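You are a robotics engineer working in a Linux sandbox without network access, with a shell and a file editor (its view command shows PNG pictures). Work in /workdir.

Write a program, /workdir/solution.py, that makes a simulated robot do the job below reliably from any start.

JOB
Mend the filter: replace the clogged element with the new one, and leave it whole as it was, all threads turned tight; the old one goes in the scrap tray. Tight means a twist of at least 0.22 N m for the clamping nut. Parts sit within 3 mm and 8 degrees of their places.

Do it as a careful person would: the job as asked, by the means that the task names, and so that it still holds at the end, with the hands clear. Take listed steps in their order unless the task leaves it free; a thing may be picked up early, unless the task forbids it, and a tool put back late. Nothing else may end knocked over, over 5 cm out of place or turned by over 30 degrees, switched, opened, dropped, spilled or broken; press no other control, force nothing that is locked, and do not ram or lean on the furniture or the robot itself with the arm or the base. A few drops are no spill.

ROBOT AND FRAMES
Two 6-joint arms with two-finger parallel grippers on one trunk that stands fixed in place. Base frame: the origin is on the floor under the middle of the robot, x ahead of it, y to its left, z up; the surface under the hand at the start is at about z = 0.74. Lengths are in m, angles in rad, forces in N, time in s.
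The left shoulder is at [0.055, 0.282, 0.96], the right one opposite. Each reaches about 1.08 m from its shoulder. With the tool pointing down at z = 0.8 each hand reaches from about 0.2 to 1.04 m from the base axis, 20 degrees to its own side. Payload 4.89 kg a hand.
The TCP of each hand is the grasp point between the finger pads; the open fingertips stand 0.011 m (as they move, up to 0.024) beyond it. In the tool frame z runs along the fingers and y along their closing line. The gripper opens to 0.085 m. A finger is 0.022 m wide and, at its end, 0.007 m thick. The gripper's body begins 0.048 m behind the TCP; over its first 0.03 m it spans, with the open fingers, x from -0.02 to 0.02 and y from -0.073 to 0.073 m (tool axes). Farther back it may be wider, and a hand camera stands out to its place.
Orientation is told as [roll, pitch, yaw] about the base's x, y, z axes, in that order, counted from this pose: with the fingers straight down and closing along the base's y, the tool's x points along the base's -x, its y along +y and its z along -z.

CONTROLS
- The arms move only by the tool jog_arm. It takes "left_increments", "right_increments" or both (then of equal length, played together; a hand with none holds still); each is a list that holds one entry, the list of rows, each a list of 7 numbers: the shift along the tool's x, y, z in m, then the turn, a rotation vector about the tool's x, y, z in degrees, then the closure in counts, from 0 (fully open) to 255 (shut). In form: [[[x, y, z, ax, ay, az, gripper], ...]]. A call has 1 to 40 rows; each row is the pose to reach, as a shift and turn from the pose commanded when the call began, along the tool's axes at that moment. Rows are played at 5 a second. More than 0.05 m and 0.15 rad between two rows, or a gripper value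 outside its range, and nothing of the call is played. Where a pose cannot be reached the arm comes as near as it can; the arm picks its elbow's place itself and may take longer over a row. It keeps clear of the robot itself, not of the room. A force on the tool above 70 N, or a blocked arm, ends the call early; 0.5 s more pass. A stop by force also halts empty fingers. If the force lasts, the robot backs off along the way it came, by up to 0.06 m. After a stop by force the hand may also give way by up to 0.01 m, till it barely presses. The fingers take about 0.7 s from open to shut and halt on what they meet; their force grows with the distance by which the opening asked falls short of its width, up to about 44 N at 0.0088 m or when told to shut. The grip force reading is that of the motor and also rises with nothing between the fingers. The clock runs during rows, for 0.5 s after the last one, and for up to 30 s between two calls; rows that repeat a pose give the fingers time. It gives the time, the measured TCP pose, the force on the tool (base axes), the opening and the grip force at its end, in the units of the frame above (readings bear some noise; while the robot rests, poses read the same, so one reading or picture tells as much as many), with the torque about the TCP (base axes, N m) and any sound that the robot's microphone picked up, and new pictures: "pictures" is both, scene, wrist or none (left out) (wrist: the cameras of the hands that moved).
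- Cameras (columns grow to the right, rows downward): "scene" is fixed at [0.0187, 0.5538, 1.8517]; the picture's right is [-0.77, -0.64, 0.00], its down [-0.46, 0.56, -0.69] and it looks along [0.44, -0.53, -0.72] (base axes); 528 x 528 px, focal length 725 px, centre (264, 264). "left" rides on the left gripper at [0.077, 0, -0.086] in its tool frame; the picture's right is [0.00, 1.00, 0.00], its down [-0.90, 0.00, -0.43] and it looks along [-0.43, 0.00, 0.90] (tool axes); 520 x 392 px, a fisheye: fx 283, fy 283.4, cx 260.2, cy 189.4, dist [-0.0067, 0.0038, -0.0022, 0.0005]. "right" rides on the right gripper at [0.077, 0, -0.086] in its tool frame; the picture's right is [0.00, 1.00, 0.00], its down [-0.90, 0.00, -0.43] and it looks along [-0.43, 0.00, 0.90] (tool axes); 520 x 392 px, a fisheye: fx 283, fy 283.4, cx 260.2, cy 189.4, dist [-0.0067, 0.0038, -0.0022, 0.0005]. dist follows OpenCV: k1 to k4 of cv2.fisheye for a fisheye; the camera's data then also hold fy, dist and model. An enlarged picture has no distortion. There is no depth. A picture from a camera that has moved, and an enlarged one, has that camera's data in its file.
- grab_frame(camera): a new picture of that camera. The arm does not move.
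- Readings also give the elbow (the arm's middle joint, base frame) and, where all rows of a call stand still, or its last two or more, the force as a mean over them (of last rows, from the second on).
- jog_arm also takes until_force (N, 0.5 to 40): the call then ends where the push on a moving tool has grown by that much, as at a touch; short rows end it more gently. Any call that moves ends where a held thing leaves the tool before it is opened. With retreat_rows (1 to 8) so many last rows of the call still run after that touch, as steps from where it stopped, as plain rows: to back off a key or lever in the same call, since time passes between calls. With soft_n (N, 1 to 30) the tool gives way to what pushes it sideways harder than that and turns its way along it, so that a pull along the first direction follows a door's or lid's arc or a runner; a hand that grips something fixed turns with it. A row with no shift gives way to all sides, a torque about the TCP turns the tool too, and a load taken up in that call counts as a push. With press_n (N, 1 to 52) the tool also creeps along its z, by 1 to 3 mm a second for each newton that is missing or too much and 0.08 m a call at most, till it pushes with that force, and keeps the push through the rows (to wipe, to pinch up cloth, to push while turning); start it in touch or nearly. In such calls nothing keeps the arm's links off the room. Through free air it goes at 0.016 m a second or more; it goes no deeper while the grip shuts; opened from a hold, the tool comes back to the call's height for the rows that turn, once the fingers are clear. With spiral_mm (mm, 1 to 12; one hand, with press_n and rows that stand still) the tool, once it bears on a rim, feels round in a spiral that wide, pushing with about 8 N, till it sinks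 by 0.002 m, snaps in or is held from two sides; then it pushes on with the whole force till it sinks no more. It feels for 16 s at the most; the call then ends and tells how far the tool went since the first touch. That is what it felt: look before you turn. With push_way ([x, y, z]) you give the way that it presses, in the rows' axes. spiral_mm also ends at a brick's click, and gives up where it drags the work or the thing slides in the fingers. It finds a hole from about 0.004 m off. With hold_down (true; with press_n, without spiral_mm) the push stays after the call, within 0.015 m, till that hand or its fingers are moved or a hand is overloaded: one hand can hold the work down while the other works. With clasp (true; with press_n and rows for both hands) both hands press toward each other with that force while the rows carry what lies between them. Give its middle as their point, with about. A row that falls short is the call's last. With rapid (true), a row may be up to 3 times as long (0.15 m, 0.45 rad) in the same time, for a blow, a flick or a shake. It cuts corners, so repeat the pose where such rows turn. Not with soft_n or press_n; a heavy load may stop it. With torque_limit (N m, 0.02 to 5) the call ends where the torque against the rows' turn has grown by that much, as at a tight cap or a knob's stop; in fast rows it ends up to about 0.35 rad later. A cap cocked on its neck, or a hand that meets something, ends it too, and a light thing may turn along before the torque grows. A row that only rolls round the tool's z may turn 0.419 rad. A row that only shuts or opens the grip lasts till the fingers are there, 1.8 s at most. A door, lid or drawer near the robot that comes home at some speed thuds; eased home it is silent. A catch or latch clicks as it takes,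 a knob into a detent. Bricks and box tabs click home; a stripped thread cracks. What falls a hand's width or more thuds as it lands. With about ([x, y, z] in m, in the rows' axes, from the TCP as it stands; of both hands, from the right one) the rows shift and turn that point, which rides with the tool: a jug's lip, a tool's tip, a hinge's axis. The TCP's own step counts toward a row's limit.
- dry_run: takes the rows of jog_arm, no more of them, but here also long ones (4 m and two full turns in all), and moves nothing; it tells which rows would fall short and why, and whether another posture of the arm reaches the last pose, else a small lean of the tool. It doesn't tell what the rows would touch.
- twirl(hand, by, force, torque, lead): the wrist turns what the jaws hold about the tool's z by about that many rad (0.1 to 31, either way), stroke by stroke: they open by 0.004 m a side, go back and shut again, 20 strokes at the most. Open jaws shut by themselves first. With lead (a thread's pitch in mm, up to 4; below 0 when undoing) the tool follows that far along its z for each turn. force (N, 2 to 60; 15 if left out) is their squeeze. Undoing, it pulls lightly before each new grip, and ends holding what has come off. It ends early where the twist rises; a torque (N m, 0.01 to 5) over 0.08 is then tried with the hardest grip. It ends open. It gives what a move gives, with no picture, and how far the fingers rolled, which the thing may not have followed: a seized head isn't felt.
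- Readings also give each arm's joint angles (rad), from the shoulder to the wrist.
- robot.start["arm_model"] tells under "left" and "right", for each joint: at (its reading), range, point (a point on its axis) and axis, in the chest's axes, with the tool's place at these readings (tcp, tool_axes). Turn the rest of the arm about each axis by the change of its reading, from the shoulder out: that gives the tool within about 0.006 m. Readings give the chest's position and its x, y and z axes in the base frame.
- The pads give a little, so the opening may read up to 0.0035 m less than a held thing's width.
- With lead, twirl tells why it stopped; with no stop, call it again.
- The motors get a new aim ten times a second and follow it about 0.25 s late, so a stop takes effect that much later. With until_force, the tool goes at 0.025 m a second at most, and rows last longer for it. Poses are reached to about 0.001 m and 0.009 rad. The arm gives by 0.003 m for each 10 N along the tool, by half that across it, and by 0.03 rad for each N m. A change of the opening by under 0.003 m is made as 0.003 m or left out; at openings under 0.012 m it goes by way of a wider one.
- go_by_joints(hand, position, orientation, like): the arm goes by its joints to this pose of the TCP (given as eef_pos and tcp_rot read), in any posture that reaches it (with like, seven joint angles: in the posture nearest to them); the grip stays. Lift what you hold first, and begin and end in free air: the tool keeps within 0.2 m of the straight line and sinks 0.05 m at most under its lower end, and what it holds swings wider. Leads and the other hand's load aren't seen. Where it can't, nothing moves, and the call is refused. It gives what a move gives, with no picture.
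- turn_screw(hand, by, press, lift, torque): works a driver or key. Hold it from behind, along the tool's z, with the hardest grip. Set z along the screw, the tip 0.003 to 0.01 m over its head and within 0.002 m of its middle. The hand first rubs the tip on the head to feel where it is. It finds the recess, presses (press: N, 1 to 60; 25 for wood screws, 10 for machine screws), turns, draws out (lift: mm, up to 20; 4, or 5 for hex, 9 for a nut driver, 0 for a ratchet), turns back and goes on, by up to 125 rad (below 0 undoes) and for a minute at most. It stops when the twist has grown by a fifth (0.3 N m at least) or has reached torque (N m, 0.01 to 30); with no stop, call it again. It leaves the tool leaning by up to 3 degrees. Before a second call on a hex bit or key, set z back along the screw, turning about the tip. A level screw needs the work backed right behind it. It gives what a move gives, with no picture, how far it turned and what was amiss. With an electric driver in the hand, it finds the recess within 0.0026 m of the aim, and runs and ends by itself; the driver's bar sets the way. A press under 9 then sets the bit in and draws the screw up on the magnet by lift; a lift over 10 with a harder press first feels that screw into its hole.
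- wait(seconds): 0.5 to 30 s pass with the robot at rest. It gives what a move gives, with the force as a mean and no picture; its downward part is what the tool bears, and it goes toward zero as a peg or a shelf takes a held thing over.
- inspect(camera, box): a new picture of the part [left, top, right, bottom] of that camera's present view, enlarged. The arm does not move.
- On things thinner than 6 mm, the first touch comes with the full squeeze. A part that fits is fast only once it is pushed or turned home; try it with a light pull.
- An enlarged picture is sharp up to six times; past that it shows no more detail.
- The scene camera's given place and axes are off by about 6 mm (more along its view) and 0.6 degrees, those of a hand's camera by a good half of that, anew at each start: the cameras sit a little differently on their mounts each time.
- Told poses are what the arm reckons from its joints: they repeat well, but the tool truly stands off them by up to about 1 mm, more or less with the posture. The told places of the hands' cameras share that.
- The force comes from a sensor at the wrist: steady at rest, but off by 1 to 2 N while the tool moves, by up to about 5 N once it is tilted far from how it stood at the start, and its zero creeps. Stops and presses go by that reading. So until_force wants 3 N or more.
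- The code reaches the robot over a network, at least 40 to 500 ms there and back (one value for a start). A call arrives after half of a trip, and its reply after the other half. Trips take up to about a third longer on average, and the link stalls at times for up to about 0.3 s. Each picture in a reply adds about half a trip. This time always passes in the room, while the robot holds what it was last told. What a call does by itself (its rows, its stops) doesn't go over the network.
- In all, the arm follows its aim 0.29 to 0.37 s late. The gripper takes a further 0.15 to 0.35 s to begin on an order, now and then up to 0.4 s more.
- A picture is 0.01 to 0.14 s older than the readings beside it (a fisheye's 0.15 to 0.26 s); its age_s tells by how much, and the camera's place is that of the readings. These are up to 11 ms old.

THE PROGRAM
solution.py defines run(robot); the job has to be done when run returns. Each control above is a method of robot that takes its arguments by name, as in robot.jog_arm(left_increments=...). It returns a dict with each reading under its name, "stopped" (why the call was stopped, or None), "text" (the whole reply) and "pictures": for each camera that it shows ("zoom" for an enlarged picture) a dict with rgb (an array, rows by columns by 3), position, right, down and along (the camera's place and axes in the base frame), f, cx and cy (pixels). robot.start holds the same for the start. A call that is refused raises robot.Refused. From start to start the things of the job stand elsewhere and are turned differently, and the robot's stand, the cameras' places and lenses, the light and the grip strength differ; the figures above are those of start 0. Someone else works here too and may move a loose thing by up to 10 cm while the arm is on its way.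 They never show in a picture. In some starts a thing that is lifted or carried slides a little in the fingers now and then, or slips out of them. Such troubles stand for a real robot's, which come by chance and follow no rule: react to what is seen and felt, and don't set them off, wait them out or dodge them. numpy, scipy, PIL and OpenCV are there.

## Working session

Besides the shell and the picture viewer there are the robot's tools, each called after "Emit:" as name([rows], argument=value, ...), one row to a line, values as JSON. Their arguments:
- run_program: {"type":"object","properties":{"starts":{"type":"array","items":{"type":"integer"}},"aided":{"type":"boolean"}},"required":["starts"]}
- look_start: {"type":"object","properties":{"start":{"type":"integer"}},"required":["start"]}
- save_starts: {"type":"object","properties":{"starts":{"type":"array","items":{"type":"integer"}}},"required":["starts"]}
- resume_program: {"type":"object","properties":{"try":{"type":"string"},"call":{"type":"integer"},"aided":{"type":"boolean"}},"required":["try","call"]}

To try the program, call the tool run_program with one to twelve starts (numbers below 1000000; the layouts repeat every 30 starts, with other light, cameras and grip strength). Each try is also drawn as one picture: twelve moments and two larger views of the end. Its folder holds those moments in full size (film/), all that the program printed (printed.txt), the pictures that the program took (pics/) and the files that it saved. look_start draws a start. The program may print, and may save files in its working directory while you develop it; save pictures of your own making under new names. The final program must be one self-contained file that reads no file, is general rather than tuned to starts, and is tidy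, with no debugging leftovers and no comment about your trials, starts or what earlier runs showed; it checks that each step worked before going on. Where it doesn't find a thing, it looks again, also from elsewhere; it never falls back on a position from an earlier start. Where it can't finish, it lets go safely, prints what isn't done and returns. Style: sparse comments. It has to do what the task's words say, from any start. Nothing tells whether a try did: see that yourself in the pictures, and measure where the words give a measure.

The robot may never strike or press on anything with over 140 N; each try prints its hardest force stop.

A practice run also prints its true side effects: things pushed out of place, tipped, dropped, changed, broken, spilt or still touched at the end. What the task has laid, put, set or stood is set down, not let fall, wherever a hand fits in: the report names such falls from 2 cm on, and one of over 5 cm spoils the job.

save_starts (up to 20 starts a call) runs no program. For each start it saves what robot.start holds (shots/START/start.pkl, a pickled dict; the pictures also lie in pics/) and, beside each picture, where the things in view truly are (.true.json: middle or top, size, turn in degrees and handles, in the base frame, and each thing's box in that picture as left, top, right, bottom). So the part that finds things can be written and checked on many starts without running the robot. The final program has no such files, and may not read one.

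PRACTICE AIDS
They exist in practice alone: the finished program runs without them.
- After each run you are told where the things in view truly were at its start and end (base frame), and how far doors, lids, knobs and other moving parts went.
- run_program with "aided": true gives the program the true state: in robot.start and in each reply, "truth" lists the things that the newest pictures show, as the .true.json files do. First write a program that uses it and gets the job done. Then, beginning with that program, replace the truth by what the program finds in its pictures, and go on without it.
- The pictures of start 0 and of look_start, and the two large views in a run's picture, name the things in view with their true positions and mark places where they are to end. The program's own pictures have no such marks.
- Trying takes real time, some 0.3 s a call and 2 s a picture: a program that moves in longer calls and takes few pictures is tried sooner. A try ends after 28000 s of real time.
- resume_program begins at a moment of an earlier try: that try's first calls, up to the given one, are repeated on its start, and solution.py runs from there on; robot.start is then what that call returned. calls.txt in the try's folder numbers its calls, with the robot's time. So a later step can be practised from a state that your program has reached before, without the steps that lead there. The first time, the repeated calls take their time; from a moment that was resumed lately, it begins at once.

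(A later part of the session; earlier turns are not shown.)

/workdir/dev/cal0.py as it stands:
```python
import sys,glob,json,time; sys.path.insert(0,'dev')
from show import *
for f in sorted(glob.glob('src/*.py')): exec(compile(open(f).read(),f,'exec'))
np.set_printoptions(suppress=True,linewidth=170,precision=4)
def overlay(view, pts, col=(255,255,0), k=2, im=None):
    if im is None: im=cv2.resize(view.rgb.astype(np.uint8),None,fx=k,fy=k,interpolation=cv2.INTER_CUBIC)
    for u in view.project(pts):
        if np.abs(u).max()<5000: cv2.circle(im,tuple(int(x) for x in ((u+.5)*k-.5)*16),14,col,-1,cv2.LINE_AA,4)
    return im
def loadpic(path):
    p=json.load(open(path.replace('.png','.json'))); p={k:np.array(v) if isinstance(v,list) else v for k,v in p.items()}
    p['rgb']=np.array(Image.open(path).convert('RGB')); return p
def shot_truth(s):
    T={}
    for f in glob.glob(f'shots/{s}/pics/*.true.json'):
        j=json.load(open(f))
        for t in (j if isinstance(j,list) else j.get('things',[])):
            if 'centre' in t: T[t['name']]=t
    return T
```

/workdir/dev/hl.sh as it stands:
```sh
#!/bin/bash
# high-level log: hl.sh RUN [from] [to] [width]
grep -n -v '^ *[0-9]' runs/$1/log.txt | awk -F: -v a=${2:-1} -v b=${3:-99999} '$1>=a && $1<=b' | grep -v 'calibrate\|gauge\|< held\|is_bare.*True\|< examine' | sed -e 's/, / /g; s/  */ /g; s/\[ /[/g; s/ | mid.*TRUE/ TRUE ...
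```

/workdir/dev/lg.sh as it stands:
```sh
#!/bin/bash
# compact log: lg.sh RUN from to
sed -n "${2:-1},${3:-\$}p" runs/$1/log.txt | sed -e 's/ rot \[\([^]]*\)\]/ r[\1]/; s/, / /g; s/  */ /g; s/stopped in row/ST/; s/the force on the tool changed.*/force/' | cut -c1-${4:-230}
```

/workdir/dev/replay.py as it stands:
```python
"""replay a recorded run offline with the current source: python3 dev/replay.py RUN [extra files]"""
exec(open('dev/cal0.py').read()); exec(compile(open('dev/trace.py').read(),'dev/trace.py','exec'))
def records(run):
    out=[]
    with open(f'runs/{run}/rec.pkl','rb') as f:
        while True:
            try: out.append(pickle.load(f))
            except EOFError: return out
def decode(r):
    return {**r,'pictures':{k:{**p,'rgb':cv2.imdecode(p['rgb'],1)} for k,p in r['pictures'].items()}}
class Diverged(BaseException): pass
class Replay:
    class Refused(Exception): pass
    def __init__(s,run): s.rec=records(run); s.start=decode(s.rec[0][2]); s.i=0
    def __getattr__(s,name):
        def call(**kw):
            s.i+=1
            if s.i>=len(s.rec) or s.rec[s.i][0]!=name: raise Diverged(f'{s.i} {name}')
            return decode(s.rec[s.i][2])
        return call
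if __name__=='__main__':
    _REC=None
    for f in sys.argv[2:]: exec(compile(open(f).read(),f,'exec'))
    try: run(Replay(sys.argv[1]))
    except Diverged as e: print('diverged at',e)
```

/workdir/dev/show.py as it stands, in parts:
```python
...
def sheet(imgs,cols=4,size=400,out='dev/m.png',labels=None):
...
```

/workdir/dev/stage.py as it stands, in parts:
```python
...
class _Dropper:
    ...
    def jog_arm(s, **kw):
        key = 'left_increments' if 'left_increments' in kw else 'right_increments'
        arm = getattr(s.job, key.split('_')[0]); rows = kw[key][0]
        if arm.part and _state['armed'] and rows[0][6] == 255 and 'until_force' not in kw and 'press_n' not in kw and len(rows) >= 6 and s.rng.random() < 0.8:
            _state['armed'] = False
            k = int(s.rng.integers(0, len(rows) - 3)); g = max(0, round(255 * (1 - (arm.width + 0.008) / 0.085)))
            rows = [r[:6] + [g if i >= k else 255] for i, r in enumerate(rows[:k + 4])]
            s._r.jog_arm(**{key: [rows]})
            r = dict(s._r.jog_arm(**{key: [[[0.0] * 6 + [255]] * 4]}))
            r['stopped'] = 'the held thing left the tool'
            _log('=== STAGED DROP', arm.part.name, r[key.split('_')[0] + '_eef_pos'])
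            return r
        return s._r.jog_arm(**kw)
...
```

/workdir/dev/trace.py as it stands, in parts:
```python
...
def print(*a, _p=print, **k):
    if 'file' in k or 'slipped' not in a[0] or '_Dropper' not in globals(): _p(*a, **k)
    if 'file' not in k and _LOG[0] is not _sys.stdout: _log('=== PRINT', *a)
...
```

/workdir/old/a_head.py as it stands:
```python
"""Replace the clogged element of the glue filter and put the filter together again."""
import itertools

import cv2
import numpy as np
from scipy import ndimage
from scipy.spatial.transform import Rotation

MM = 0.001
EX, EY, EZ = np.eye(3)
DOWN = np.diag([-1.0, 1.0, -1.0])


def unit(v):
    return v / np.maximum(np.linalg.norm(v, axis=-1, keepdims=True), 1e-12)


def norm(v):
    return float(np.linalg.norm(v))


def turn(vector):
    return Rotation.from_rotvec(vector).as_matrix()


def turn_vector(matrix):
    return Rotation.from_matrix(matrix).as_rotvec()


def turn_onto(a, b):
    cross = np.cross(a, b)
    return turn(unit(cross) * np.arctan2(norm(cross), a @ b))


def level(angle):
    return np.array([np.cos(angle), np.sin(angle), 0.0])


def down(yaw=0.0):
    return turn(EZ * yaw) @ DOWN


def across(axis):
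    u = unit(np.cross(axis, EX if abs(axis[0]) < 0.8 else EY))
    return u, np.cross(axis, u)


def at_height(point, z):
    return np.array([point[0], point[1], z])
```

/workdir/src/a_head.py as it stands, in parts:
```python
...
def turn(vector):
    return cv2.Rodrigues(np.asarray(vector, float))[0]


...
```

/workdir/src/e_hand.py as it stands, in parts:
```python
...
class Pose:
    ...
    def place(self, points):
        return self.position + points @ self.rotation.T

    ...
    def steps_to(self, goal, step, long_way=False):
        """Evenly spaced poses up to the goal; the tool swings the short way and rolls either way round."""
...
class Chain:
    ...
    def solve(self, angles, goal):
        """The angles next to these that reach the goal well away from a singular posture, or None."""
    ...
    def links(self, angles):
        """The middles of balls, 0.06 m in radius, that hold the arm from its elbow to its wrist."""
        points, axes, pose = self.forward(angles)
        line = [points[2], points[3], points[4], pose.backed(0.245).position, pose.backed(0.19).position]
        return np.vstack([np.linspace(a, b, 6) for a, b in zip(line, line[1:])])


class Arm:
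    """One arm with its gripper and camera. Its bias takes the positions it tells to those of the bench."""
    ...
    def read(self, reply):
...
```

```bash
cd /workdir && dev/lg.sh 025_start1 332 346 170 | grep -v '^ *[<>]'; dev/lg.sh 025_start1 376 383 200;  python3 - <<'EOF'
exec(open('dev/replay.py').read().replace("__name__=='__main__'","0"))
import builtins; print=builtins.print
rec=records('025_start1')
for n,(name,kw,r) in enumerate(rec):
    if 208<=n<=222 and 'right_increments' in kw: print(n,len(kw['right_increments'][0]),r['right_joint angles'],r['stopped'],[l[:200] for l in r['text'].split('\n') if not l.startswith(('left','right','chest','time'))])
EOF
```

```text
 229 651.4 jog_ r n=2 g=93 p [0.5678 -0.1469 0.8051] r[0.461 0.272 -0.562] F [0.3 -0.3 0.1] T [-0.01 0.02 0.01] w 0.0542 
 230 652.5 jog_ r n=2 g=93 p [0.5677 -0.1468 0.8051] r[0.456 0.26 -0.564] F [0.6 -0.8 0.5] T [0.02 0.05 0.04] w 0.0542 
 231 654.5 jog_ r n=7 g=93 {'until_force': 6} p [0.5688 -0.1292 0.7755] r[0.456 0.26 -0.564] F [0.5 -0.9 0.9] T [0.02 0.06 0.05] w 0.0542 
 232 656.4 jog_ r n=3 g=255 p [0.5688 -0.1292 0.7756] r[0.456 0.26 -0.564] F [0.4 0.1 1.0] T [-0.05 0.02 0.02] w 0.0316 
 233 658.2 jog_ r n=2 g=255 {'until_force': 20} p [0.5688 -0.1291 0.8057] r[0.456 0.26 -0.564] F [0.6 -0.6 -0.9] T [0.06 0.05 0.02] w 0.0316 
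 234 661.8 jog_ r n=14 g=255 p [0.4028 0.1787 0.9286] r[0.003 -0.001 0.004] F [0.4 -0.3 -0.7] T [0.04 0.03 0.01] w 0.0316 
 235 grab_frame r 
 236 664.5 jog_ r n=11 g=255 p [0.324 0.1792 0.8716] r[0.0 -0.792 0.007] F [0.7 -0.6 0.2] T [0.07 0.15 0.07] w 0.0316 
=== PRINT Trying again: the right arm was held up: it fell short.
 237 667.2 jog_ r n=10 g=255 p [0.4041 0.1797 0.9301] r[-0.004 -0.003 0.005] F [-0.1 -0.4 -1.0] T [0.05 -0.03 -0.02] w 0.0312 
 238 grab_frame r 
 239 669.9 jog_ r n=11 g=255 p [0.3253 0.1795 0.872] r[-0.002 -0.791 0.0] F [0.3 -0.4 -0.1] T [0.03 0.07 0.04] w 0.0312 
=== PRINT Trying again: the right arm was held up: it fell short.
=== PRINT Trying again: the right arm was held up: it fell short.
 258 704.9 jog_ r n=10 g=255 p [0.4046 0.1795 0.9293] r[0.0 0.0 0.003] F [0.1 -0.1 -0.7] T [0.01 -0.01 0.0] w 0.0308 
 259 grab_frame r 
 > is_bare [0.3452 0.1799 0.74 ] True [0.0s]
 260 706.6 jog_ r n=11 g=255 p [0.3651 0.1793 0.9084] r[-0.002 -0.398 0.003] F [0.9 -0.8 0.4] T [0.11 0.09 0.06] w 0.0 ST 5 (right hand): the held thing left the tool; the commanded pose is now the me
=== PRINT Trying again: the retainer slipped out of the fingers.
 261 708.4 jog_ r n=3 g=99 p [0.3651 0.1793 0.9081] r[-0.004 -0.4 0.005] F [0.7 -0.6 0.6] T [0.11 0.1 0.04] w 0.0523 
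 262 710.1 jog_ r n=5 g=99 p [0.3414 0.1794 0.9635] r[-0.004 -0.4 0.005] F [0.3 -0.1 0.3] T [0.03 0.02 0.0] w 0.0523 
208 9 [0.602, 0.375, 0.0, 1.95, 2.33, 1.574, 0.599] None []
210 14 [0.602, 0.375, 0.0, 1.948, 2.327, 1.574, 1.901] None []
212 14 [0.396, 0.07, 0.0, 1.688, 1.756, 1.576, 0.391] None []
214 9 [0.3, 0.443, 0.0, 1.866, 2.311, 1.573, 0.297] None []
216 14 [0.302, 0.443, 0.0, 1.862, 2.306, 1.573, -1.0] None []
218 14 [0.548, -0.129, 0.0, 1.88, 1.752, 1.569, 0.545] None []
220 10 [0.52, 0.248, 0.0, 2.22, 2.47, 1.574, 0.515] None []
222 14 [0.518, 0.248, 0.0, 2.217, 2.464, 1.574, -0.784] None []
```

```bash
cd /workdir && python3 - <<'EOF'
exec(open('dev/replay.py').read().replace("__name__=='__main__'","0"))
import builtins; print=builtins.print
rec=records('025_start1')
for n,(name,kw,r) in enumerate(rec):
    if 234<=n<=236 and 'right_increments' in kw: print(n,len(kw['right_increments'][0]),r['right_joint angles'],r['right_elbow'],r['stopped'],[l[:300] for l in r['text'].split('\n') if not l.startswith(('left','right','chest','time'))], np.round(kw['right_increments'][0][-1],3))
R=Replay('025_start1'); a=Arm(R,'right'); a.read(rec[234][2]); row=rec[236][1]['right_increments'][0][-1]
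goal=Pose(a.pose.place(np.array(row[:3])),a.pose.rotation@turn(np.radians(row[3:6]))); print(goal.position,goal.pointing)
q=a.angles
for p in a.pose.steps_to(goal,.04): q=a.chain.solve(q,p)
print(q); print(a.chain.links(q)[::3].round(3)); print(a.chain.points, a.chain.range)
a.read(rec[236][2]); print(a.chain.links(a.angles)[::3].round(3))
EOF
```

```text
234 14 [0.855, 0.532, 0.0, 1.447, 1.984, 1.571, 0.852] [0.196, -0.2521, 1.3261] None [] [  0.326   0.173   0.04   29.574  -7.252 -35.067 255.   ]
236 11 [1.196, 0.614, 0.0, 1.831, 2.805, 2.293, 1.052] [0.1428, -0.1889, 1.3068] None [] [  0.079   0.      0.103  -0.    -45.      0.    255.   ]
[0.3237 0.1787 0.8254] [ 0.7078  0.005  -0.7064]
[1.1939 0.7019 1.8385 2.8994 2.2867 1.0555]
[[ 0.154 -0.162  1.285]
 [ 0.203 -0.039  1.091]
 [ 0.236  0.044  0.961]
 [ 0.165  0.072  0.961]
 [ 0.118  0.09   0.961]
 [ 0.137  0.143  0.984]
 [ 0.15   0.177  0.998]
 [ 0.174  0.178  0.975]]
[[ 0.06   -0.4201  0.96  ]
 [ 0.0458 -0.2828  0.96  ]
 [ 0.1626 -0.4025  1.3721]
 [ 0.551  -0.3624  1.3373]
 [ 0.538  -0.2361  1.3373]
 [ 0.6374 -0.2258  1.2373]] [[-2.9671  2.9671]
 [-1.6581  1.9548]
 [ 0.0349  2.8623]
 [-1.1519  4.7648]
 [-2.9671  2.9671]
 [-3.0543  3.0543]]
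[[ 0.143 -0.19   1.307]
 [ 0.198 -0.049  1.127]
 [ 0.235  0.044  1.007]
 [ 0.164  0.072  1.007]
 [ 0.117  0.091  1.007]
 [ 0.136  0.143  1.029]
 [ 0.149  0.178  1.044]
 [ 0.173  0.178  1.021]]
```

View /workdir/runs/025_start1/film.png

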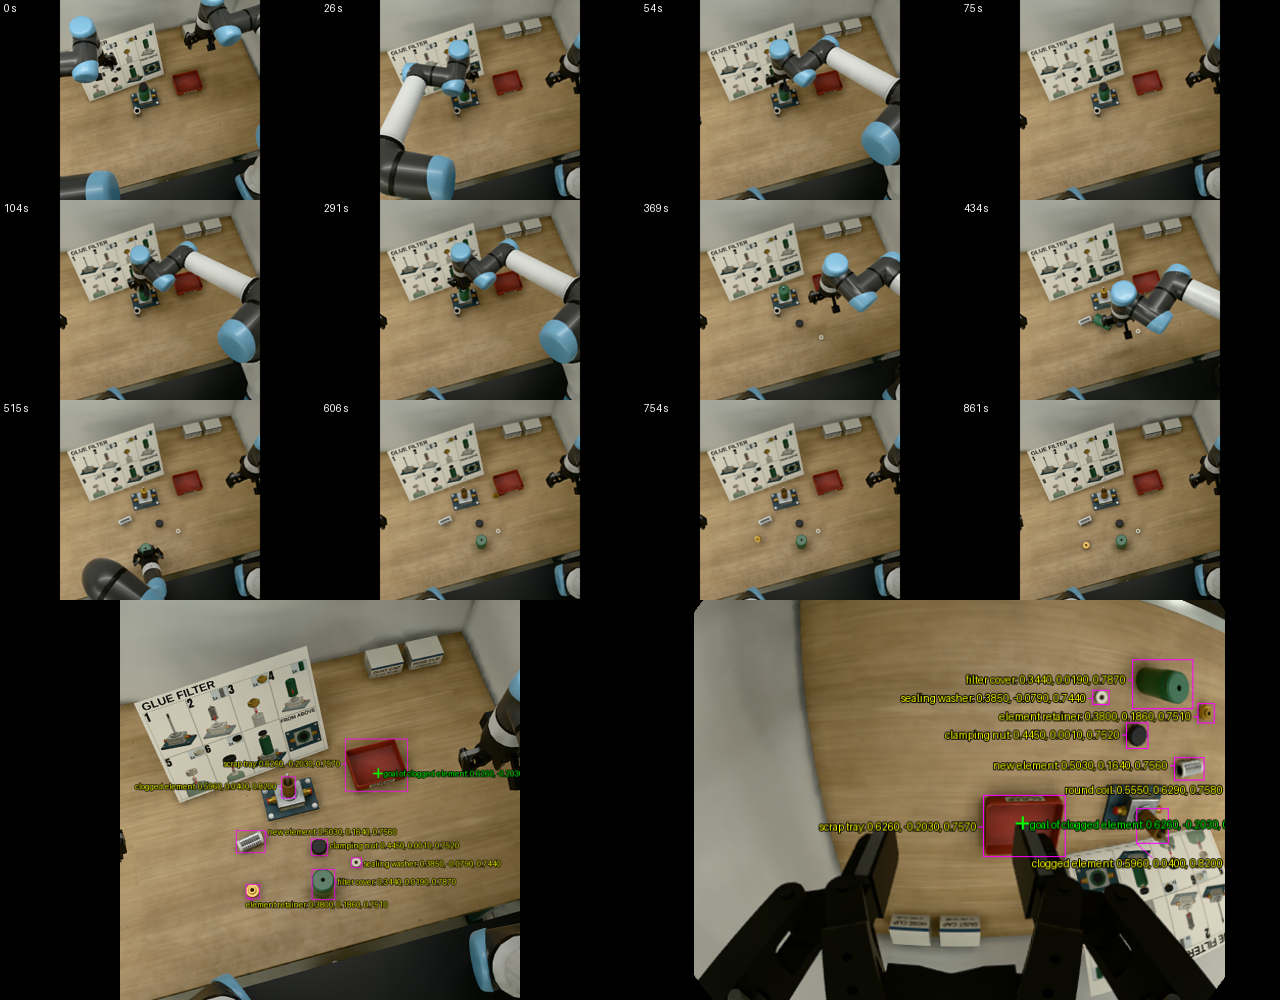

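```bash
cd /workdir && f(){ dev/hl.sh $1 $2 $3 150 | grep -v '=== find\|> find' | awk '{k=$0; sub(/.*TRUE/,"",k); if ($0 ~ /> fit/ && seen[k]++) next; print}'; }; echo ---3; f 025_start3 150 999 | tail -22; echo ---10; f 025_start10 150 999 | head -24; echo ---23; f 025_start23 50 999 | head -12; grep -h -A3 dry_run runs/*/log.txt | cut -c1-330 | head -12
```

```text
---3
239: > fit washer mid=[0.4839 0.1391 0.744 ] ax=[0.003 0.003 1. ] e=0.90 c=0.71 TRUE [0.484 0.139 0.744] tilt 0 yaw -92.0
240: > grasp left p=[0.4839 0.1392 0.765 ] z=[-0. -0. -1.] x=[-1. 0. 0.] open=0.045
256: > fit washer mid=[0.5247 0.0991 0.7998] ax=[-0.007 0.002 1. ] e=0.67 c=0.84 TRUE [0.525 0.099 0.801] tilt 0 yaw -98.0
257: > see_held washer tool: mid=[-0.0002 0.0002 0.0215] ax=[0.005 -0.002 -1. ] TRUE [0.525 0.099 0.801] tilt 0 yaw -98.0
263: > fit washer mid=[0.5242 0.0985 0.7441] ax=[-0. 0.001 1. ] e=0.78 c=0.96 TRUE [0.524 0.099 0.744] tilt 0 yaw -101.0
264:=== bring cover park
265: > grasp right p=[0.6946 0.0402 0.8646] z=[-0. 0. -1.] x=[-1. 0. 0.] open=0.075
269: > fit cover mid=[0.6947 0.04 0.8287] ax=[0.001 0. 1. ] e=0.82 c=0.97 TRUE [0.695 0.04 0.829] tilt 0 yaw -90.0
280:=== STAGED DROP cover [0.5038 0.0195 0.9298]
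281:=== PRINT Trying again: the cover slipped out of the fingers.
292: > fit cover mid=[0.6178 0.0744 0.765 ] ax=[0.316 0.949 0.003] e=0.74 c=1.00 TRUE [0.618 0.074 0.766] tilt 90 yaw 161.0
324: > fit washer mid=[0.5026 0.0902 0.7446] ax=[-0.002 -0.006 1. ] e=0.73 c=0.90 TRUE [0.503 0.09 0.744] tilt 0 yaw -109.0
326: > grasp right p=[0.6247 0.1036 0.7781] z=[0.25 -0.61 -0.75] x=[-0.51 -0.74 0.43] open=0.075
337: > is_bare [0.4246 -0.0998 0.7396] False
340: > is_bare [0.4846 -0.1398 0.7396] False
343: > is_bare [0.5446 -0.1598 0.7396] False
346: > is_bare [0.4846 0.2402 0.7396] False
349: > is_bare [0.4246 0.2202 0.7396] False
352: > is_bare [0.4246 -0.0198 0.7396] False
355: > is_bare [0.5846 -0.0998 0.7396] False
358: > is_bare [0.4846 -0.0798 0.7396] False
359:=== PRINT Not done: there is no free place for the cover.
---10
150: > fit washer mid=[0.6452 0.0405 0.8809] ax=[-0.001 -0.001 1. ] e=0.67 c=1.00 TRUE [0.645 0.04 0.88] tilt 0 yaw -90.0
161:=== STAGED DROP washer [0.5677 -0.0439 0.9363]
162:=== PRINT Trying again: the washer slipped out of the fingers.
174: > fit new element mid=[0.756 0.2605 0.7722] ax=[-0.01 -0.009 1. ] e=0.76 c=0.65 TRUE [0.755 0.26 0.772] tilt 0 yaw 31.0
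185: > fit nut mid=[0.4952 0.0003 0.7527] ax=[-0.014 -0.002 1. ] e=0.64 c=0.84 TRUE [0.495 0.0 0.752] tilt 0 yaw -99.0
214: > grasp right p=[0.6887 0.0389 0.8094] z=[-0.43 -0. -0.9 ] x=[0.9 0.01 -0.43] open=0.045
248: > grasp right p=[0.6459 0.0402 0.9021] z=[-0. 0. -1.] x=[-1. 0. 0.] open=0.045
264: > fit washer mid=[0.4764 0.1004 0.799 ] ax=[0.008 0.003 1. ] e=0.78 c=0.84 TRUE [0.476 0.1 0.799] tilt 1 yaw -86.0
265: > see_held washer tool: mid=[-0.0009 -0.0003 0.0213] ax=[-0.004 0. -1. ] TRUE [0.476 0.1 0.799] tilt 1 yaw -86.0
271: > fit washer mid=[0.4751 0.1005 0.7445] ax=[0.001 -0. 1. ] e=0.82 c=0.94 TRUE [0.475 0.1 0.744] tilt 0 yaw -84.0
272:=== bring cover park
273: > grasp right p=[0.6454 0.0402 0.8651] z=[-0. 0. -1.] x=[-1. 0. 0.] open=0.075
276: > fit cover mid=[0.6454 0.0402 0.8291] ax=[-0.001 -0.001 1. ] e=0.80 c=0.92 TRUE [0.645 0.04 0.829] tilt 0 yaw -90.0
283:=== STAGED DROP cover [0.4558 0.0207 0.9896]
284:=== PRINT Trying again: the cover slipped out of the fingers.
295: > fit cover mid=[0.2094 0.0424 0.7704] ax=[-0.96 0.278 -0.033] e=0.25 c=0.74 TRUE [0.207 0.042 0.771] tilt 147 yaw -89.0
359:=== PRINT Not done: the cover is not to be found.
---23
61:=== STAGED DROP nut [0.6898 -0.0347 0.9486]
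62:=== PRINT Trying again: the nut slipped out of the fingers.
74: > fit new element mid=[0.8536 0.1723 0.7716] ax=[-0.004 -0.004 1. ] e=0.73 c=0.53 TRUE [0.853 0.172 0.772] tilt 0 yaw 141.0
82: > fit nut mid=[0.7387 -0.0141 0.9013] ax=[-0.02 -0.059 0.998] e=0.12 c=0.00 TRUE [0.527 -0.627 0.019] tilt 90 yaw -105.0
165:=== PRINT Not done: no hand can get at the nut.
```

```bash
cd /workdir && dev/lg.sh 025_start10 196 250 190 | grep -v '^ *[0-9].* n=2 ' | head -44;  dev/hl.sh 025_start23 83 170 150 | tail -7; cat > dev/pics.py <<'EOF'
"""pics.py RUN size n1 n2 ...: sheet of the pictures of those calls"""
exec(open('dev/replay.py').read().replace("__name__=='__main__'","0"))
rec=records(sys.argv[1]); ims=[]
for n in sys.argv[3:]:
    if ':' in n: rec=records(n.split(':')[0]); n=n.split(':')[1]
    for p in decode(rec[int(n)][2])['pictures'].values(): ims.append(p['rgb'])
sheet(ims,min(len(ims),1300//int(sys.argv[2])),int(sys.argv[2]))
EOF
grep -n 'grab_frame\|inspect' runs/025_start3/log.txt | tail -8 | head -2;  grep -n 'grab_frame\|inspect' runs/025_start10/log.txt | awk -F: '$1>283 && $1<296'
```

```text
 > fit sealing washer mid=[0.6203 0.0235 0.7592] ax=[0.995 0.057 0.087] e=0.36 c=0.92 | mid=[0.621 0.0253 0.7506] ax=[0.997 0.034 0.076] e=0.34 c=0.97 TRUE [0.645 0.04 0.88] tilt 0 yaw -90.0
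 < examine [ 0.6064 -0.0198 0.7516]
 143 515.8 jog_ r n=5 g=0 p [0.6073 -0.0196 0.8744] r[0.0 -0.002 1.299] F [0.4 1.5 0.4] T [-0.22 0.07 0.01] w 0.0852 
 144 inspect r {'box': [185 83 333 231]} 
 145 521.7 jog_ r n=24 g=0 p [0.6072 -0.0198 0.9341] r[0.0 -0.002 -1.532] F [0.2 0.4 -0.4] T [-0.06 0.04 0.0] w 0.0852 
 146 524.3 jog_ r n=9 g=0 p [0.6069 -0.0199 0.8744] r[-0.002 0.0 -2.304] F [0.6 0.4 0.4] T [-0.07 0.1 0.0] w 0.0852 
 147 inspect r {'box': [184 83 332 231]} 
 > fit sealing washer mid=[ 0.6031 -0.0166 0.7605] ax=[0.999 0. 0.053] e=0.32 c=0.29 | mid=[ 0.6158 -0.0187 0.7481] ax=[0.228 0.973 0.038] e=0.21 c=0.48 TRUE [0.645 0.04 0.88] tilt 0 yaw -90
 > fit sealing washer mid=[ 0.6122 -0.0153 0.7484] ax=[-0.377 -0.425 0.823] e=0.20 c=0.29 | mid=[ 0.6123 -0.0154 0.7486] ax=[-0.349 -0.448 0.823] e=0.20 c=0.29 TRUE [0.645 0.04 0.88] tilt 0 
 148 536.3 jog_ r n=21 g=0 p [0.6675 -0.044 1.0693] r[0.003 -0.004 0.0] F [0.0 0.6 0.2] T [-0.09 0.0 -0.01] w 0.0852 
 149 grab_frame r 
 < examine [0.6784 0.0192 0.7516]
 150 540.4 jog_ r n=14 g=0 p [0.6786 0.0193 0.9346] r[0.002 0.004 1.295] F [0.0 0.0 1.0] T [-0.01 0.01 0.02] w 0.0852 
 151 inspect r {'box': [199 79 317 197]} 
 152 543.6 jog_ r n=11 g=0 p [0.6786 0.0193 0.9346] r[0.003 0.003 2.301] F [-0.4 -0.1 0.6] T [0.01 -0.05 0.03] w 0.0852 
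 153 inspect r {'box': [199 79 317 197]} 
 > fit sealing washer mid=[0.681 0.0388 0.7932] ax=[0.997 0.006 0.079] e=0.47 c=0.18 | mid=[0.6742 0.0421 0.7641] ax=[-0.996 -0.088 0.014] e=0.28 c=0.78 TRUE [0.645 0.04 0.88] tilt 0 yaw -90
 > find sealing washer mid=[0.681 0.0388 0.7932] ax=[0.997 0.006 0.079] [16.0s]
 > grasp right p=[0.6887 0.0389 0.8094] z=[-0.43 -0. -0.9 ] x=[ 0.9 0.01 -0.43] open=0.045 [0.9s]
 154 550.1 jog_ r n=11 g=120 p [0.7056 0.0391 0.8427] r[-0.002 -0.445 -3.137] F [0.6 1.4 1.1] T [-0.17 0.03 0.07] w 0.0452 
 155 inspect r {'box': [207 147 309 249]} 
 > fit sealing washer mid=[0.6751 0.0233 0.793 ] ax=[ 0.982 -0.175 0.077] e=0.10 c=0.38 TRUE [0.645 0.04 0.88] tilt 0 yaw -90.0 [0.1s]
=== find new element None
 156 556.4 jog_ r n=25 g=120 p [0.4539 -0.2759 1.0956] r[0.019 0.052 0.377] F [0.4 1.7 0.5] T [-0.22 0.06 0.0] w 0.0452 
 157 558.2 jog_ r n=5 g=120 p [0.4192 -0.3196 1.1197] r[-0.002 0.0 -0.003] F [0.3 0.2 -0.4] T [-0.02 0.07 -0.01] w 0.0452 
 158 561.2 jog_ l n=11 g=0 p [0.5845 0.18 1.0712] r[0.0 0.0 0.005] F [-0.6 0.3 0.4] T [-0.05 -0.07 0.03] w 0.0852 
 159 grab_frame l 
 < examine [0.7864 0.2682 0.756 ]
 160 564.5 jog_ l n=11 g=0 p [0.7852 0.2694 0.8728] r[0.0 0.0 0.005] F [-0.4 -0.4 0.4] T [0.04 -0.06 0.01] w 0.0852 
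 161 inspect l {'box': [149 58 363 272]} 
 162 568.3 jog_ l n=14 g=0 p [0.7851 0.2695 0.8729] r[0.002 0.0 1.3] F [-0.4 -0.4 0.1] T [0.04 -0.06 0.04] w 0.0852 
 163 inspect l {'box': [148 55 362 270]} 
 > fit new element mid=[0.756 0.2605 0.772 ] ax=[-0.011 -0.007 1. ] e=0.76 c=0.73 | mid=[0.7549 0.2624 0.7529] ax=[-0.233 0.964 0.132] e=0.15 c=0.31 TRUE [0.755 0.26 0.772] tilt 0 yaw 31.0 [
 > find new element mid=[0.756 0.2605 0.772 ] ax=[-0.01 -0.006 1. ] [2.6s]
=== find clamping nut [0.494 0.0004 0.7527]
 164 574.5 jog_ l n=15 g=0 p [0.4178 0.4189 1.1212] r[0.0 0.0 0.004] F [0.0 -0.3 0.1] T [0.05 -0.01 0.02] w 0.0852 
 165 578.3 jog_ r n=12 g=0 p [0.4349 0.0012 1.0694] r[-0.004 0.0 -0.002] F [-0.3 0.4 -0.4] T [-0.07 -0.04 0.02] w 0.0852 
 166 grab_frame r 
 < examine [0.4924 0.0012 0.7595]
 167 581.1 jog_ r n=9 g=0 p [0.4927 0.0017 0.8456] r[-0.004 0.0 -0.002] F [0.2 0.4 0.9] T [-0.07 0.04 0.01] w 0.0852 
 168 inspect r {'box': [154 72 362 280]} 
 169 584.9 jog_ r n=14 g=0 p [0.4927 0.0017 0.8459] r[-0.002 0.0 1.299] F [0.8 0.1 1.1] T [-0.03 0.11 -0.01] w 0.0852 
 170 inspect r {'box': [154 71 362 279]} 
 > fit clamping nut mid=[0.4951 0.0003 0.7531] ax=[ 0.003 -0.006 1. ] e=0.65 c=0.86 | mid=[0.4966 0.0012 0.7533] ax=[-0.373 -0.266 0.889] e=0.43 c=0.86 TRUE [0.495 0.0 0.752] tilt 0 yaw -99.
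145: > fit nut mid=[0.305 -0.0478 0.7631] ax=[0.998 0.03 0.056] e=0.18 c=0.06 TRUE [0.527 -0.627 0.019] tilt 90 yaw -105.0
146: > fit nut mid=[0.3228 -0.048 0.7624] ax=[-0.919 -0.003 -0.394] e=0.20 c=0.05 TRUE [0.527 -0.627 0.019] tilt 90 yaw -105.0
152: > fit nut mid=[0.3111 -0.2599 0.7639] ax=[-0.995 0.049 0.087] e=0.12 c=0.38 TRUE [0.527 -0.627 0.019] tilt 90 yaw -105.0
153: > fit nut mid=[0.3189 -0.2217 0.7713] ax=[-0.927 -0.004 -0.374] e=0.25 c=0.02 TRUE [0.527 -0.627 0.019] tilt 90 yaw -105.0
163: > fit nut mid=[0.7002 -0.0205 0.772 ] ax=[0.994 0.005 0.111] e=0.42 c=0.09 TRUE [0.527 -0.627 0.019] tilt 90 yaw -105.0
164: > find nut mid=[0.7002 -0.0205 0.772 ] ax=[0.994 0.005 0.111]
165:=== PRINT Not done: no hand can get at the nut.
336: 238 grab_frame r  
339: 240 grab_frame r  
289: 203 grab_frame r  
292: 205 inspect r {'box': [140, 32, 377, 269]} 
294: 207 inspect r {'box': [139, 32, 377, 269]} 
```

```bash
cd /workdir && wc -l src/*.py && cat src/a_head.py src/e_hand.py
```

```text
  100 src/a_head.py
  100 src/b_shapes.py
  140 src/c_view.py
  178 src/d_world.py
  208 src/e_hand.py
  125 src/f_fit.py
  148 src/g_plan.py
  482 src/h_job.py
 1481 total
"""Replace the clogged element of the glue filter and put the filter together again."""
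import contextlib
import itertools

import cv2
import numpy as np
from scipy import ndimage
from scipy.spatial.transform import Rotation

MM = 0.001
EX, EY, EZ = np.eye(3)
TABLE_ABOUT = 0.74


class Trouble(Exception):
    """The job cannot go on."""


class OutOfReach(Trouble):
    """No hand can get at a part."""


class Setback(Exception):
    """A step went wrong and is worth another go."""


# ---------------------------------------------------------------- geometry

def unit(v):
    return v / np.maximum(np.linalg.norm(v, axis=-1, keepdims=True), 1e-12)


def norm(v):
    return float(np.linalg.norm(v))


def angle_between(a, b):
    return float(np.arctan2(norm(np.cross(a, b)), a @ b))


def turn(vector):
    return cv2.Rodrigues(np.asarray(vector, float))[0]


def turn_vector(matrix):
    return Rotation.from_matrix(matrix).as_rotvec()


def turn_onto(a, b):
    cross = np.cross(a, b)
    return turn((unit(cross) if norm(cross) > 1e-9 else across(a)[0]) * angle_between(a, b))


def level(angle):
    return np.array([np.cos(angle), np.sin(angle), 0.0])


def down(yaw=0.0):
    return turn(EZ * yaw) @ np.diag([-1.0, 1.0, -1.0])


def across(axis):
    """Two directions square to the axis; the first is level."""
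    u = unit(np.cross(EZ, axis)) if abs(axis[2]) < 0.99 else unit(np.cross(EY, axis))
    return u, np.cross(axis, u)


def at_height(point, z):
    return np.array([point[0], point[1], z])


def grid(*steps):
    return np.stack(np.meshgrid(*steps, indexing='ij'), axis=-1).reshape(-1, len(steps)).astype(float)


def spaced(reach, step):
    return np.linspace(-reach, reach, 2 * round(reach / step) + 1)


def circle(radius, height, count):
    return np.array([radius * level(a) + height * EZ for a in np.arange(count) * 2 * np.pi / count])


def box_distance(points, middle, half):
    out = np.abs(points - middle) - half
    return np.linalg.norm(np.maximum(out, 0), axis=-1) + np.minimum(out.max(axis=-1), 0)


def box_skin(low, high, step):
    points = grid(*(np.linspace(a, b, int(np.ceil((b - a) / step)) + 1) for a, b in zip(low, high)))
    return points[(np.isclose(points, low) | np.isclose(points, high)).any(axis=1)]


SIGHT_STEPS = np.r_[0.6, 1.2, 2, 3:110:2.5, 110:200:6][:, None, None] * MM


def in_sight(points, eye, distance):
    return (distance(points + SIGHT_STEPS * unit(eye - points)) > -0.1 * MM).all(axis=0)


# ---------------------------------------------------------------- the arms


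def fingertip(width):
    """How far the fingertips stand beyond the TCP at that opening."""
    return np.sqrt(0.057 ** 2 - (width / 2 - 0.005) ** 2) - 0.0328


def hand_points(width):
    """Points on the gripper and its camera, in the tool frame."""
    y, tip = width / 2, fingertip(width)
    finger = np.vstack([box_skin([-0.011, y, tip - 0.022], [0.011, y + 0.008, tip], 0.006),
                        box_skin([-0.012, y, tip - 0.042], [0.012, y + 0.016, tip - 0.028], 0.008),
                        box_skin([-0.02, y + 0.004, -0.078], [0.02, y + 0.031, tip - 0.05], 0.014)])
    return np.vstack([finger, finger * [1, -1, 1],
                      box_skin([-0.02, -0.04, -0.068], [0.02, 0.04, -0.048], 0.01),
                      *(circle(0.04, z, 16) for z in np.linspace(-0.07, -0.16, 6)),
                      box_skin([-0.056, -0.015, -0.12], [-0.04, 0.015, -0.085], 0.018),
                      box_skin([0.045, -0.014, -0.113], [0.098, 0.014, -0.079], 0.014)])


class Pose:
    def __init__(self, position, rotation):
        self.position, self.rotation = np.array(position, float), rotation
        self.pointing = rotation[:, 2]

    def shifted(self, shift):
        return Pose(self.position + shift, self.rotation)

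    def backed(self, distance):
        return self.shifted(-distance * self.pointing)

    def at_height(self, z):
        return Pose(at_height(self.position, z), self.rotation)

    def place(self, points):
        return self.position + points @ self.rotation.T

    def carry(self, body):
        return body.moved(self.position, self.rotation)

    def relate(self, body):
        return body.moved(-self.position).moved(0.0, self.rotation.T)

    def turn_to(self, other):
        return norm(turn_vector(self.rotation.T @ other.rotation))

    def steps_to(self, goal, step, long_way=False):
        """Evenly spaced poses up to the goal; the tool swings the short way and rolls either way round."""
        swing = turn_vector(turn_onto(self.pointing, goal.pointing))
        roll = turn_vector((turn(swing) @ self.rotation).T @ goal.rotation)[2]
        roll -= long_way * np.copysign(2 * np.pi, roll)
        shift = goal.position - self.position
        count = int(max(norm(shift) / step, np.hypot(norm(swing), roll) / 0.13)) + 1
        return [Pose(self.position + shift * s, turn(swing * s) @ self.rotation @ turn(EZ * roll * s))
                for s in np.arange(1, count + 1) / count]


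def pose_holding(held, rotation, foot):
    """The tool pose that has the held body's foot at that point."""
    return Pose(foot - rotation @ held.foot, rotation)


class Chain:
    """An arm's joints: which poses it reaches, and where its links then are."""

    def __init__(self, model, start):
        origin, frame = np.array(start['chest position']), np.array(start['chest axes'])
        self.used = [i for i, axis in enumerate(model['axis']) if norm(axis) > 0.5]
        self.rest, self.range, points, axes = (np.array(model[k])[self.used] for k in ('at', 'range', 'point', 'axis'))
        self.points, self.axes = origin + points @ frame, unit(axes @ frame)
        self.tcp, self.tool = origin + np.array(model['tcp']) @ frame, (np.array(model['tool_axes']) @ frame).T

    def forward(self, angles):
        rotation, shift, points, axes = np.eye(3), np.zeros(3), [], []
        for point, axis, angle in zip(self.points, self.axes, angles - self.rest):
            points.append(rotation @ point + shift)
            axes.append(rotation @ axis)
            rotation = rotation @ turn(axis * angle)
            shift = points[-1] - rotation @ point
        return np.array(points), np.array(axes), Pose(rotation @ self.tcp + shift, rotation @ self.tool)

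    def solve(self, angles, goal):
        """The angles next to these that reach the goal well away from a singular posture, or None."""
        for _ in range(20):
            points, axes, pose = self.forward(angles)
            error = np.r_[goal.position - pose.position, 0.3 * turn_vector(goal.rotation @ pose.rotation.T)]
            jacobian = np.c_[np.cross(axes, pose.position - points), 0.3 * axes].T
            if norm(error) < 2 * MM:
                within = (np.abs(angles - self.range.mean(axis=1)) < np.ptp(self.range, axis=1) / 2 + 0.01).all()
                return angles if within and np.linalg.svd(jacobian, compute_uv=False)[-1] > 0.035 else None
            step = np.linalg.solve(jacobian.T @ jacobian + 2e-4 * np.eye(len(angles)), jacobian.T @ error)
            angles = angles + step / max(1.0, np.abs(step).max() / 0.5)
        return None

    def links(self, angles):
        """The middles of balls, 0.06 m in radius, that hold the arm from its elbow to its wrist."""
        points, axes, pose = self.forward(angles)
        line = [points[2], points[3], points[4], pose.backed(0.245).position, pose.backed(0.19).position]
        return np.vstack([np.linspace(a, b, 6) for a, b in zip(line, line[1:])])


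class Arm:
    """One arm with its gripper and camera. Its bias takes the positions it tells to those of the bench."""

    def __init__(self, robot, side):
        self.robot, self.side = robot, side
        self.chain = Chain(robot.start['arm_model'][side], robot.start)
        self.home = Pose([0.42, 0.42 if side == 'left' else -0.32, 1.12], down())
        self.mount, self.bias, self.wood = np.zeros(6), np.zeros(3), None
        self.part = self.held = None
        self.grip = 0
        self.read(robot.start)
        self.aim = self.first_pose = self.pose
        self.at_home = np.vstack([self.chain.links(self.chain.solve(self.angles, self.home)),
                                  self.home.place(grid([0, 0.06], [0], [-0.03, -0.1]))])
        self.lens = View(robot.start['pictures'][side], self.mount)

    def read(self, reply):
        def reading(name):
            return np.array(reply[f'{self.side}_{name}'])

        rotation = Rotation.from_euler('xyz', reading('tcp_rot')).as_matrix() @ down()
        self.pose = Pose(reading('eef_pos') + self.bias, rotation)
        self.angles = reading('joint angles')[self.chain.used]
        self.width = float(reading('width'))
        self.stopped = reply['stopped'] or ''
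        return reply

    def play(self, poses, opening=None, **options):
        """Go through the poses, and tell whether the arm got to the end unstopped."""
        if opening is not None:
            self.grip = int(np.clip(round(255 * (1 - opening / 0.085)), 0, 255))
        while poses:
            rows = []
            for pose in poses[:40]:
                shift = self.aim.rotation.T @ (pose.position - self.aim.position)
                rotation = turn_vector(self.aim.rotation.T @ pose.rotation)
                if norm(rotation) > 2.9:
                    break
                rows.append([*map(float, shift), *map(float, np.degrees(rotation)), self.grip])
            self.read(self.robot.jog_arm(**{f'{self.side}_increments': [rows]}, **options))
            self.aim, poses = poses[len(rows) - 1], poses[len(rows):]
            if self.aim.turn_to(self.pose) > 0.015:
                self.aim = Pose(self.aim.position, self.pose.rotation)
            if self.stopped or norm(self.aim.position - self.pose.position) > 0.007:
                short, self.aim = not self.stopped, Pose(self.pose.position, self.aim.rotation)
                self.stopped = 'it fell short' if short else self.stopped
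                break
        if self.has_lost():
            raise Setback(f'the {self.part.name} slipped out of the fingers')
        return not self.stopped

    def has_lost(self):
        return self.part and self.width < 0.012

    def go(self, goal, step=0.04, opening=None, **options):
        poses = self.aim.steps_to(goal, step)
        return self.play(poses + [poses[-1]] * ('until_force' not in options), opening, **options)

    def shift(self, shift, step=0.02, **options):
        return self.go(self.aim.shifted(shift), step, **options)

    def roll(self, angle, rows, **options):
        start = self.aim
        return self.play([Pose(start.position, start.rotation @ turn(EZ * angle * (row + 1) / rows))
                          for row in range(rows)], **options)

    def settle(self, goal, tolerance=0.45 * MM):
        """Go to a nearby pose and take out what is left of the error."""
        self.go(goal, 0.02)
        for _ in range(4):
            error = goal.position - self.pose.position
            tilt = turn_vector(turn_onto(self.pose.pointing, goal.pointing))
            if norm(error[:2]) < tolerance and abs(error[2]) < 2 * tolerance and norm(tilt) < 0.008:
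                break
            self.go(Pose(self.aim.position + 0.8 * error, turn(0.8 * tilt) @ self.aim.rotation))

    def set_fingers(self, opening):
        self.play([self.aim] * 3, opening)

    def twirl(self, **options):
        reply = self.read(self.robot.twirl(hand=self.side, force=30, **options))
        self.aim = self.pose
        self.grip = 255 if 'still held' in self.stopped else round(255 * (1 - self.width / 0.085))
        return abs(reply.get('fingers rolled', 0))

    def view_of(self, picture):
        view = View({**picture, 'position': picture['position'] + self.bias}, self.mount, self.wood)
        if view.dist is not None:
            view.block(self.pose.place(hand_points(self.width)), 0.006)
            if self.held:
                view.block(self.pose.carry(self.held).skin()[0], 0.008)
        return view

    def picture(self):
        return self.view_of(self.robot.grab_frame(camera=self.side)['pictures'][self.side])

    def close_up(self, point, half):
        """An enlarged picture of what lies within half a span of the point."""
        self.lens.remount(self.mount)
        point = self.first_pose.place((point - self.pose.position) @ self.pose.rotation)
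        reach = np.clip(half * self.lens.scale(point), 45, 190)
        middle = np.clip(self.lens.project(point), reach, self.lens.size - reach)
        box = [int(x) for x in (*(middle - reach), *(middle + reach))]
        return self.view_of(self.robot.inspect(camera=self.side, box=box)['pictures']['zoom'])
```

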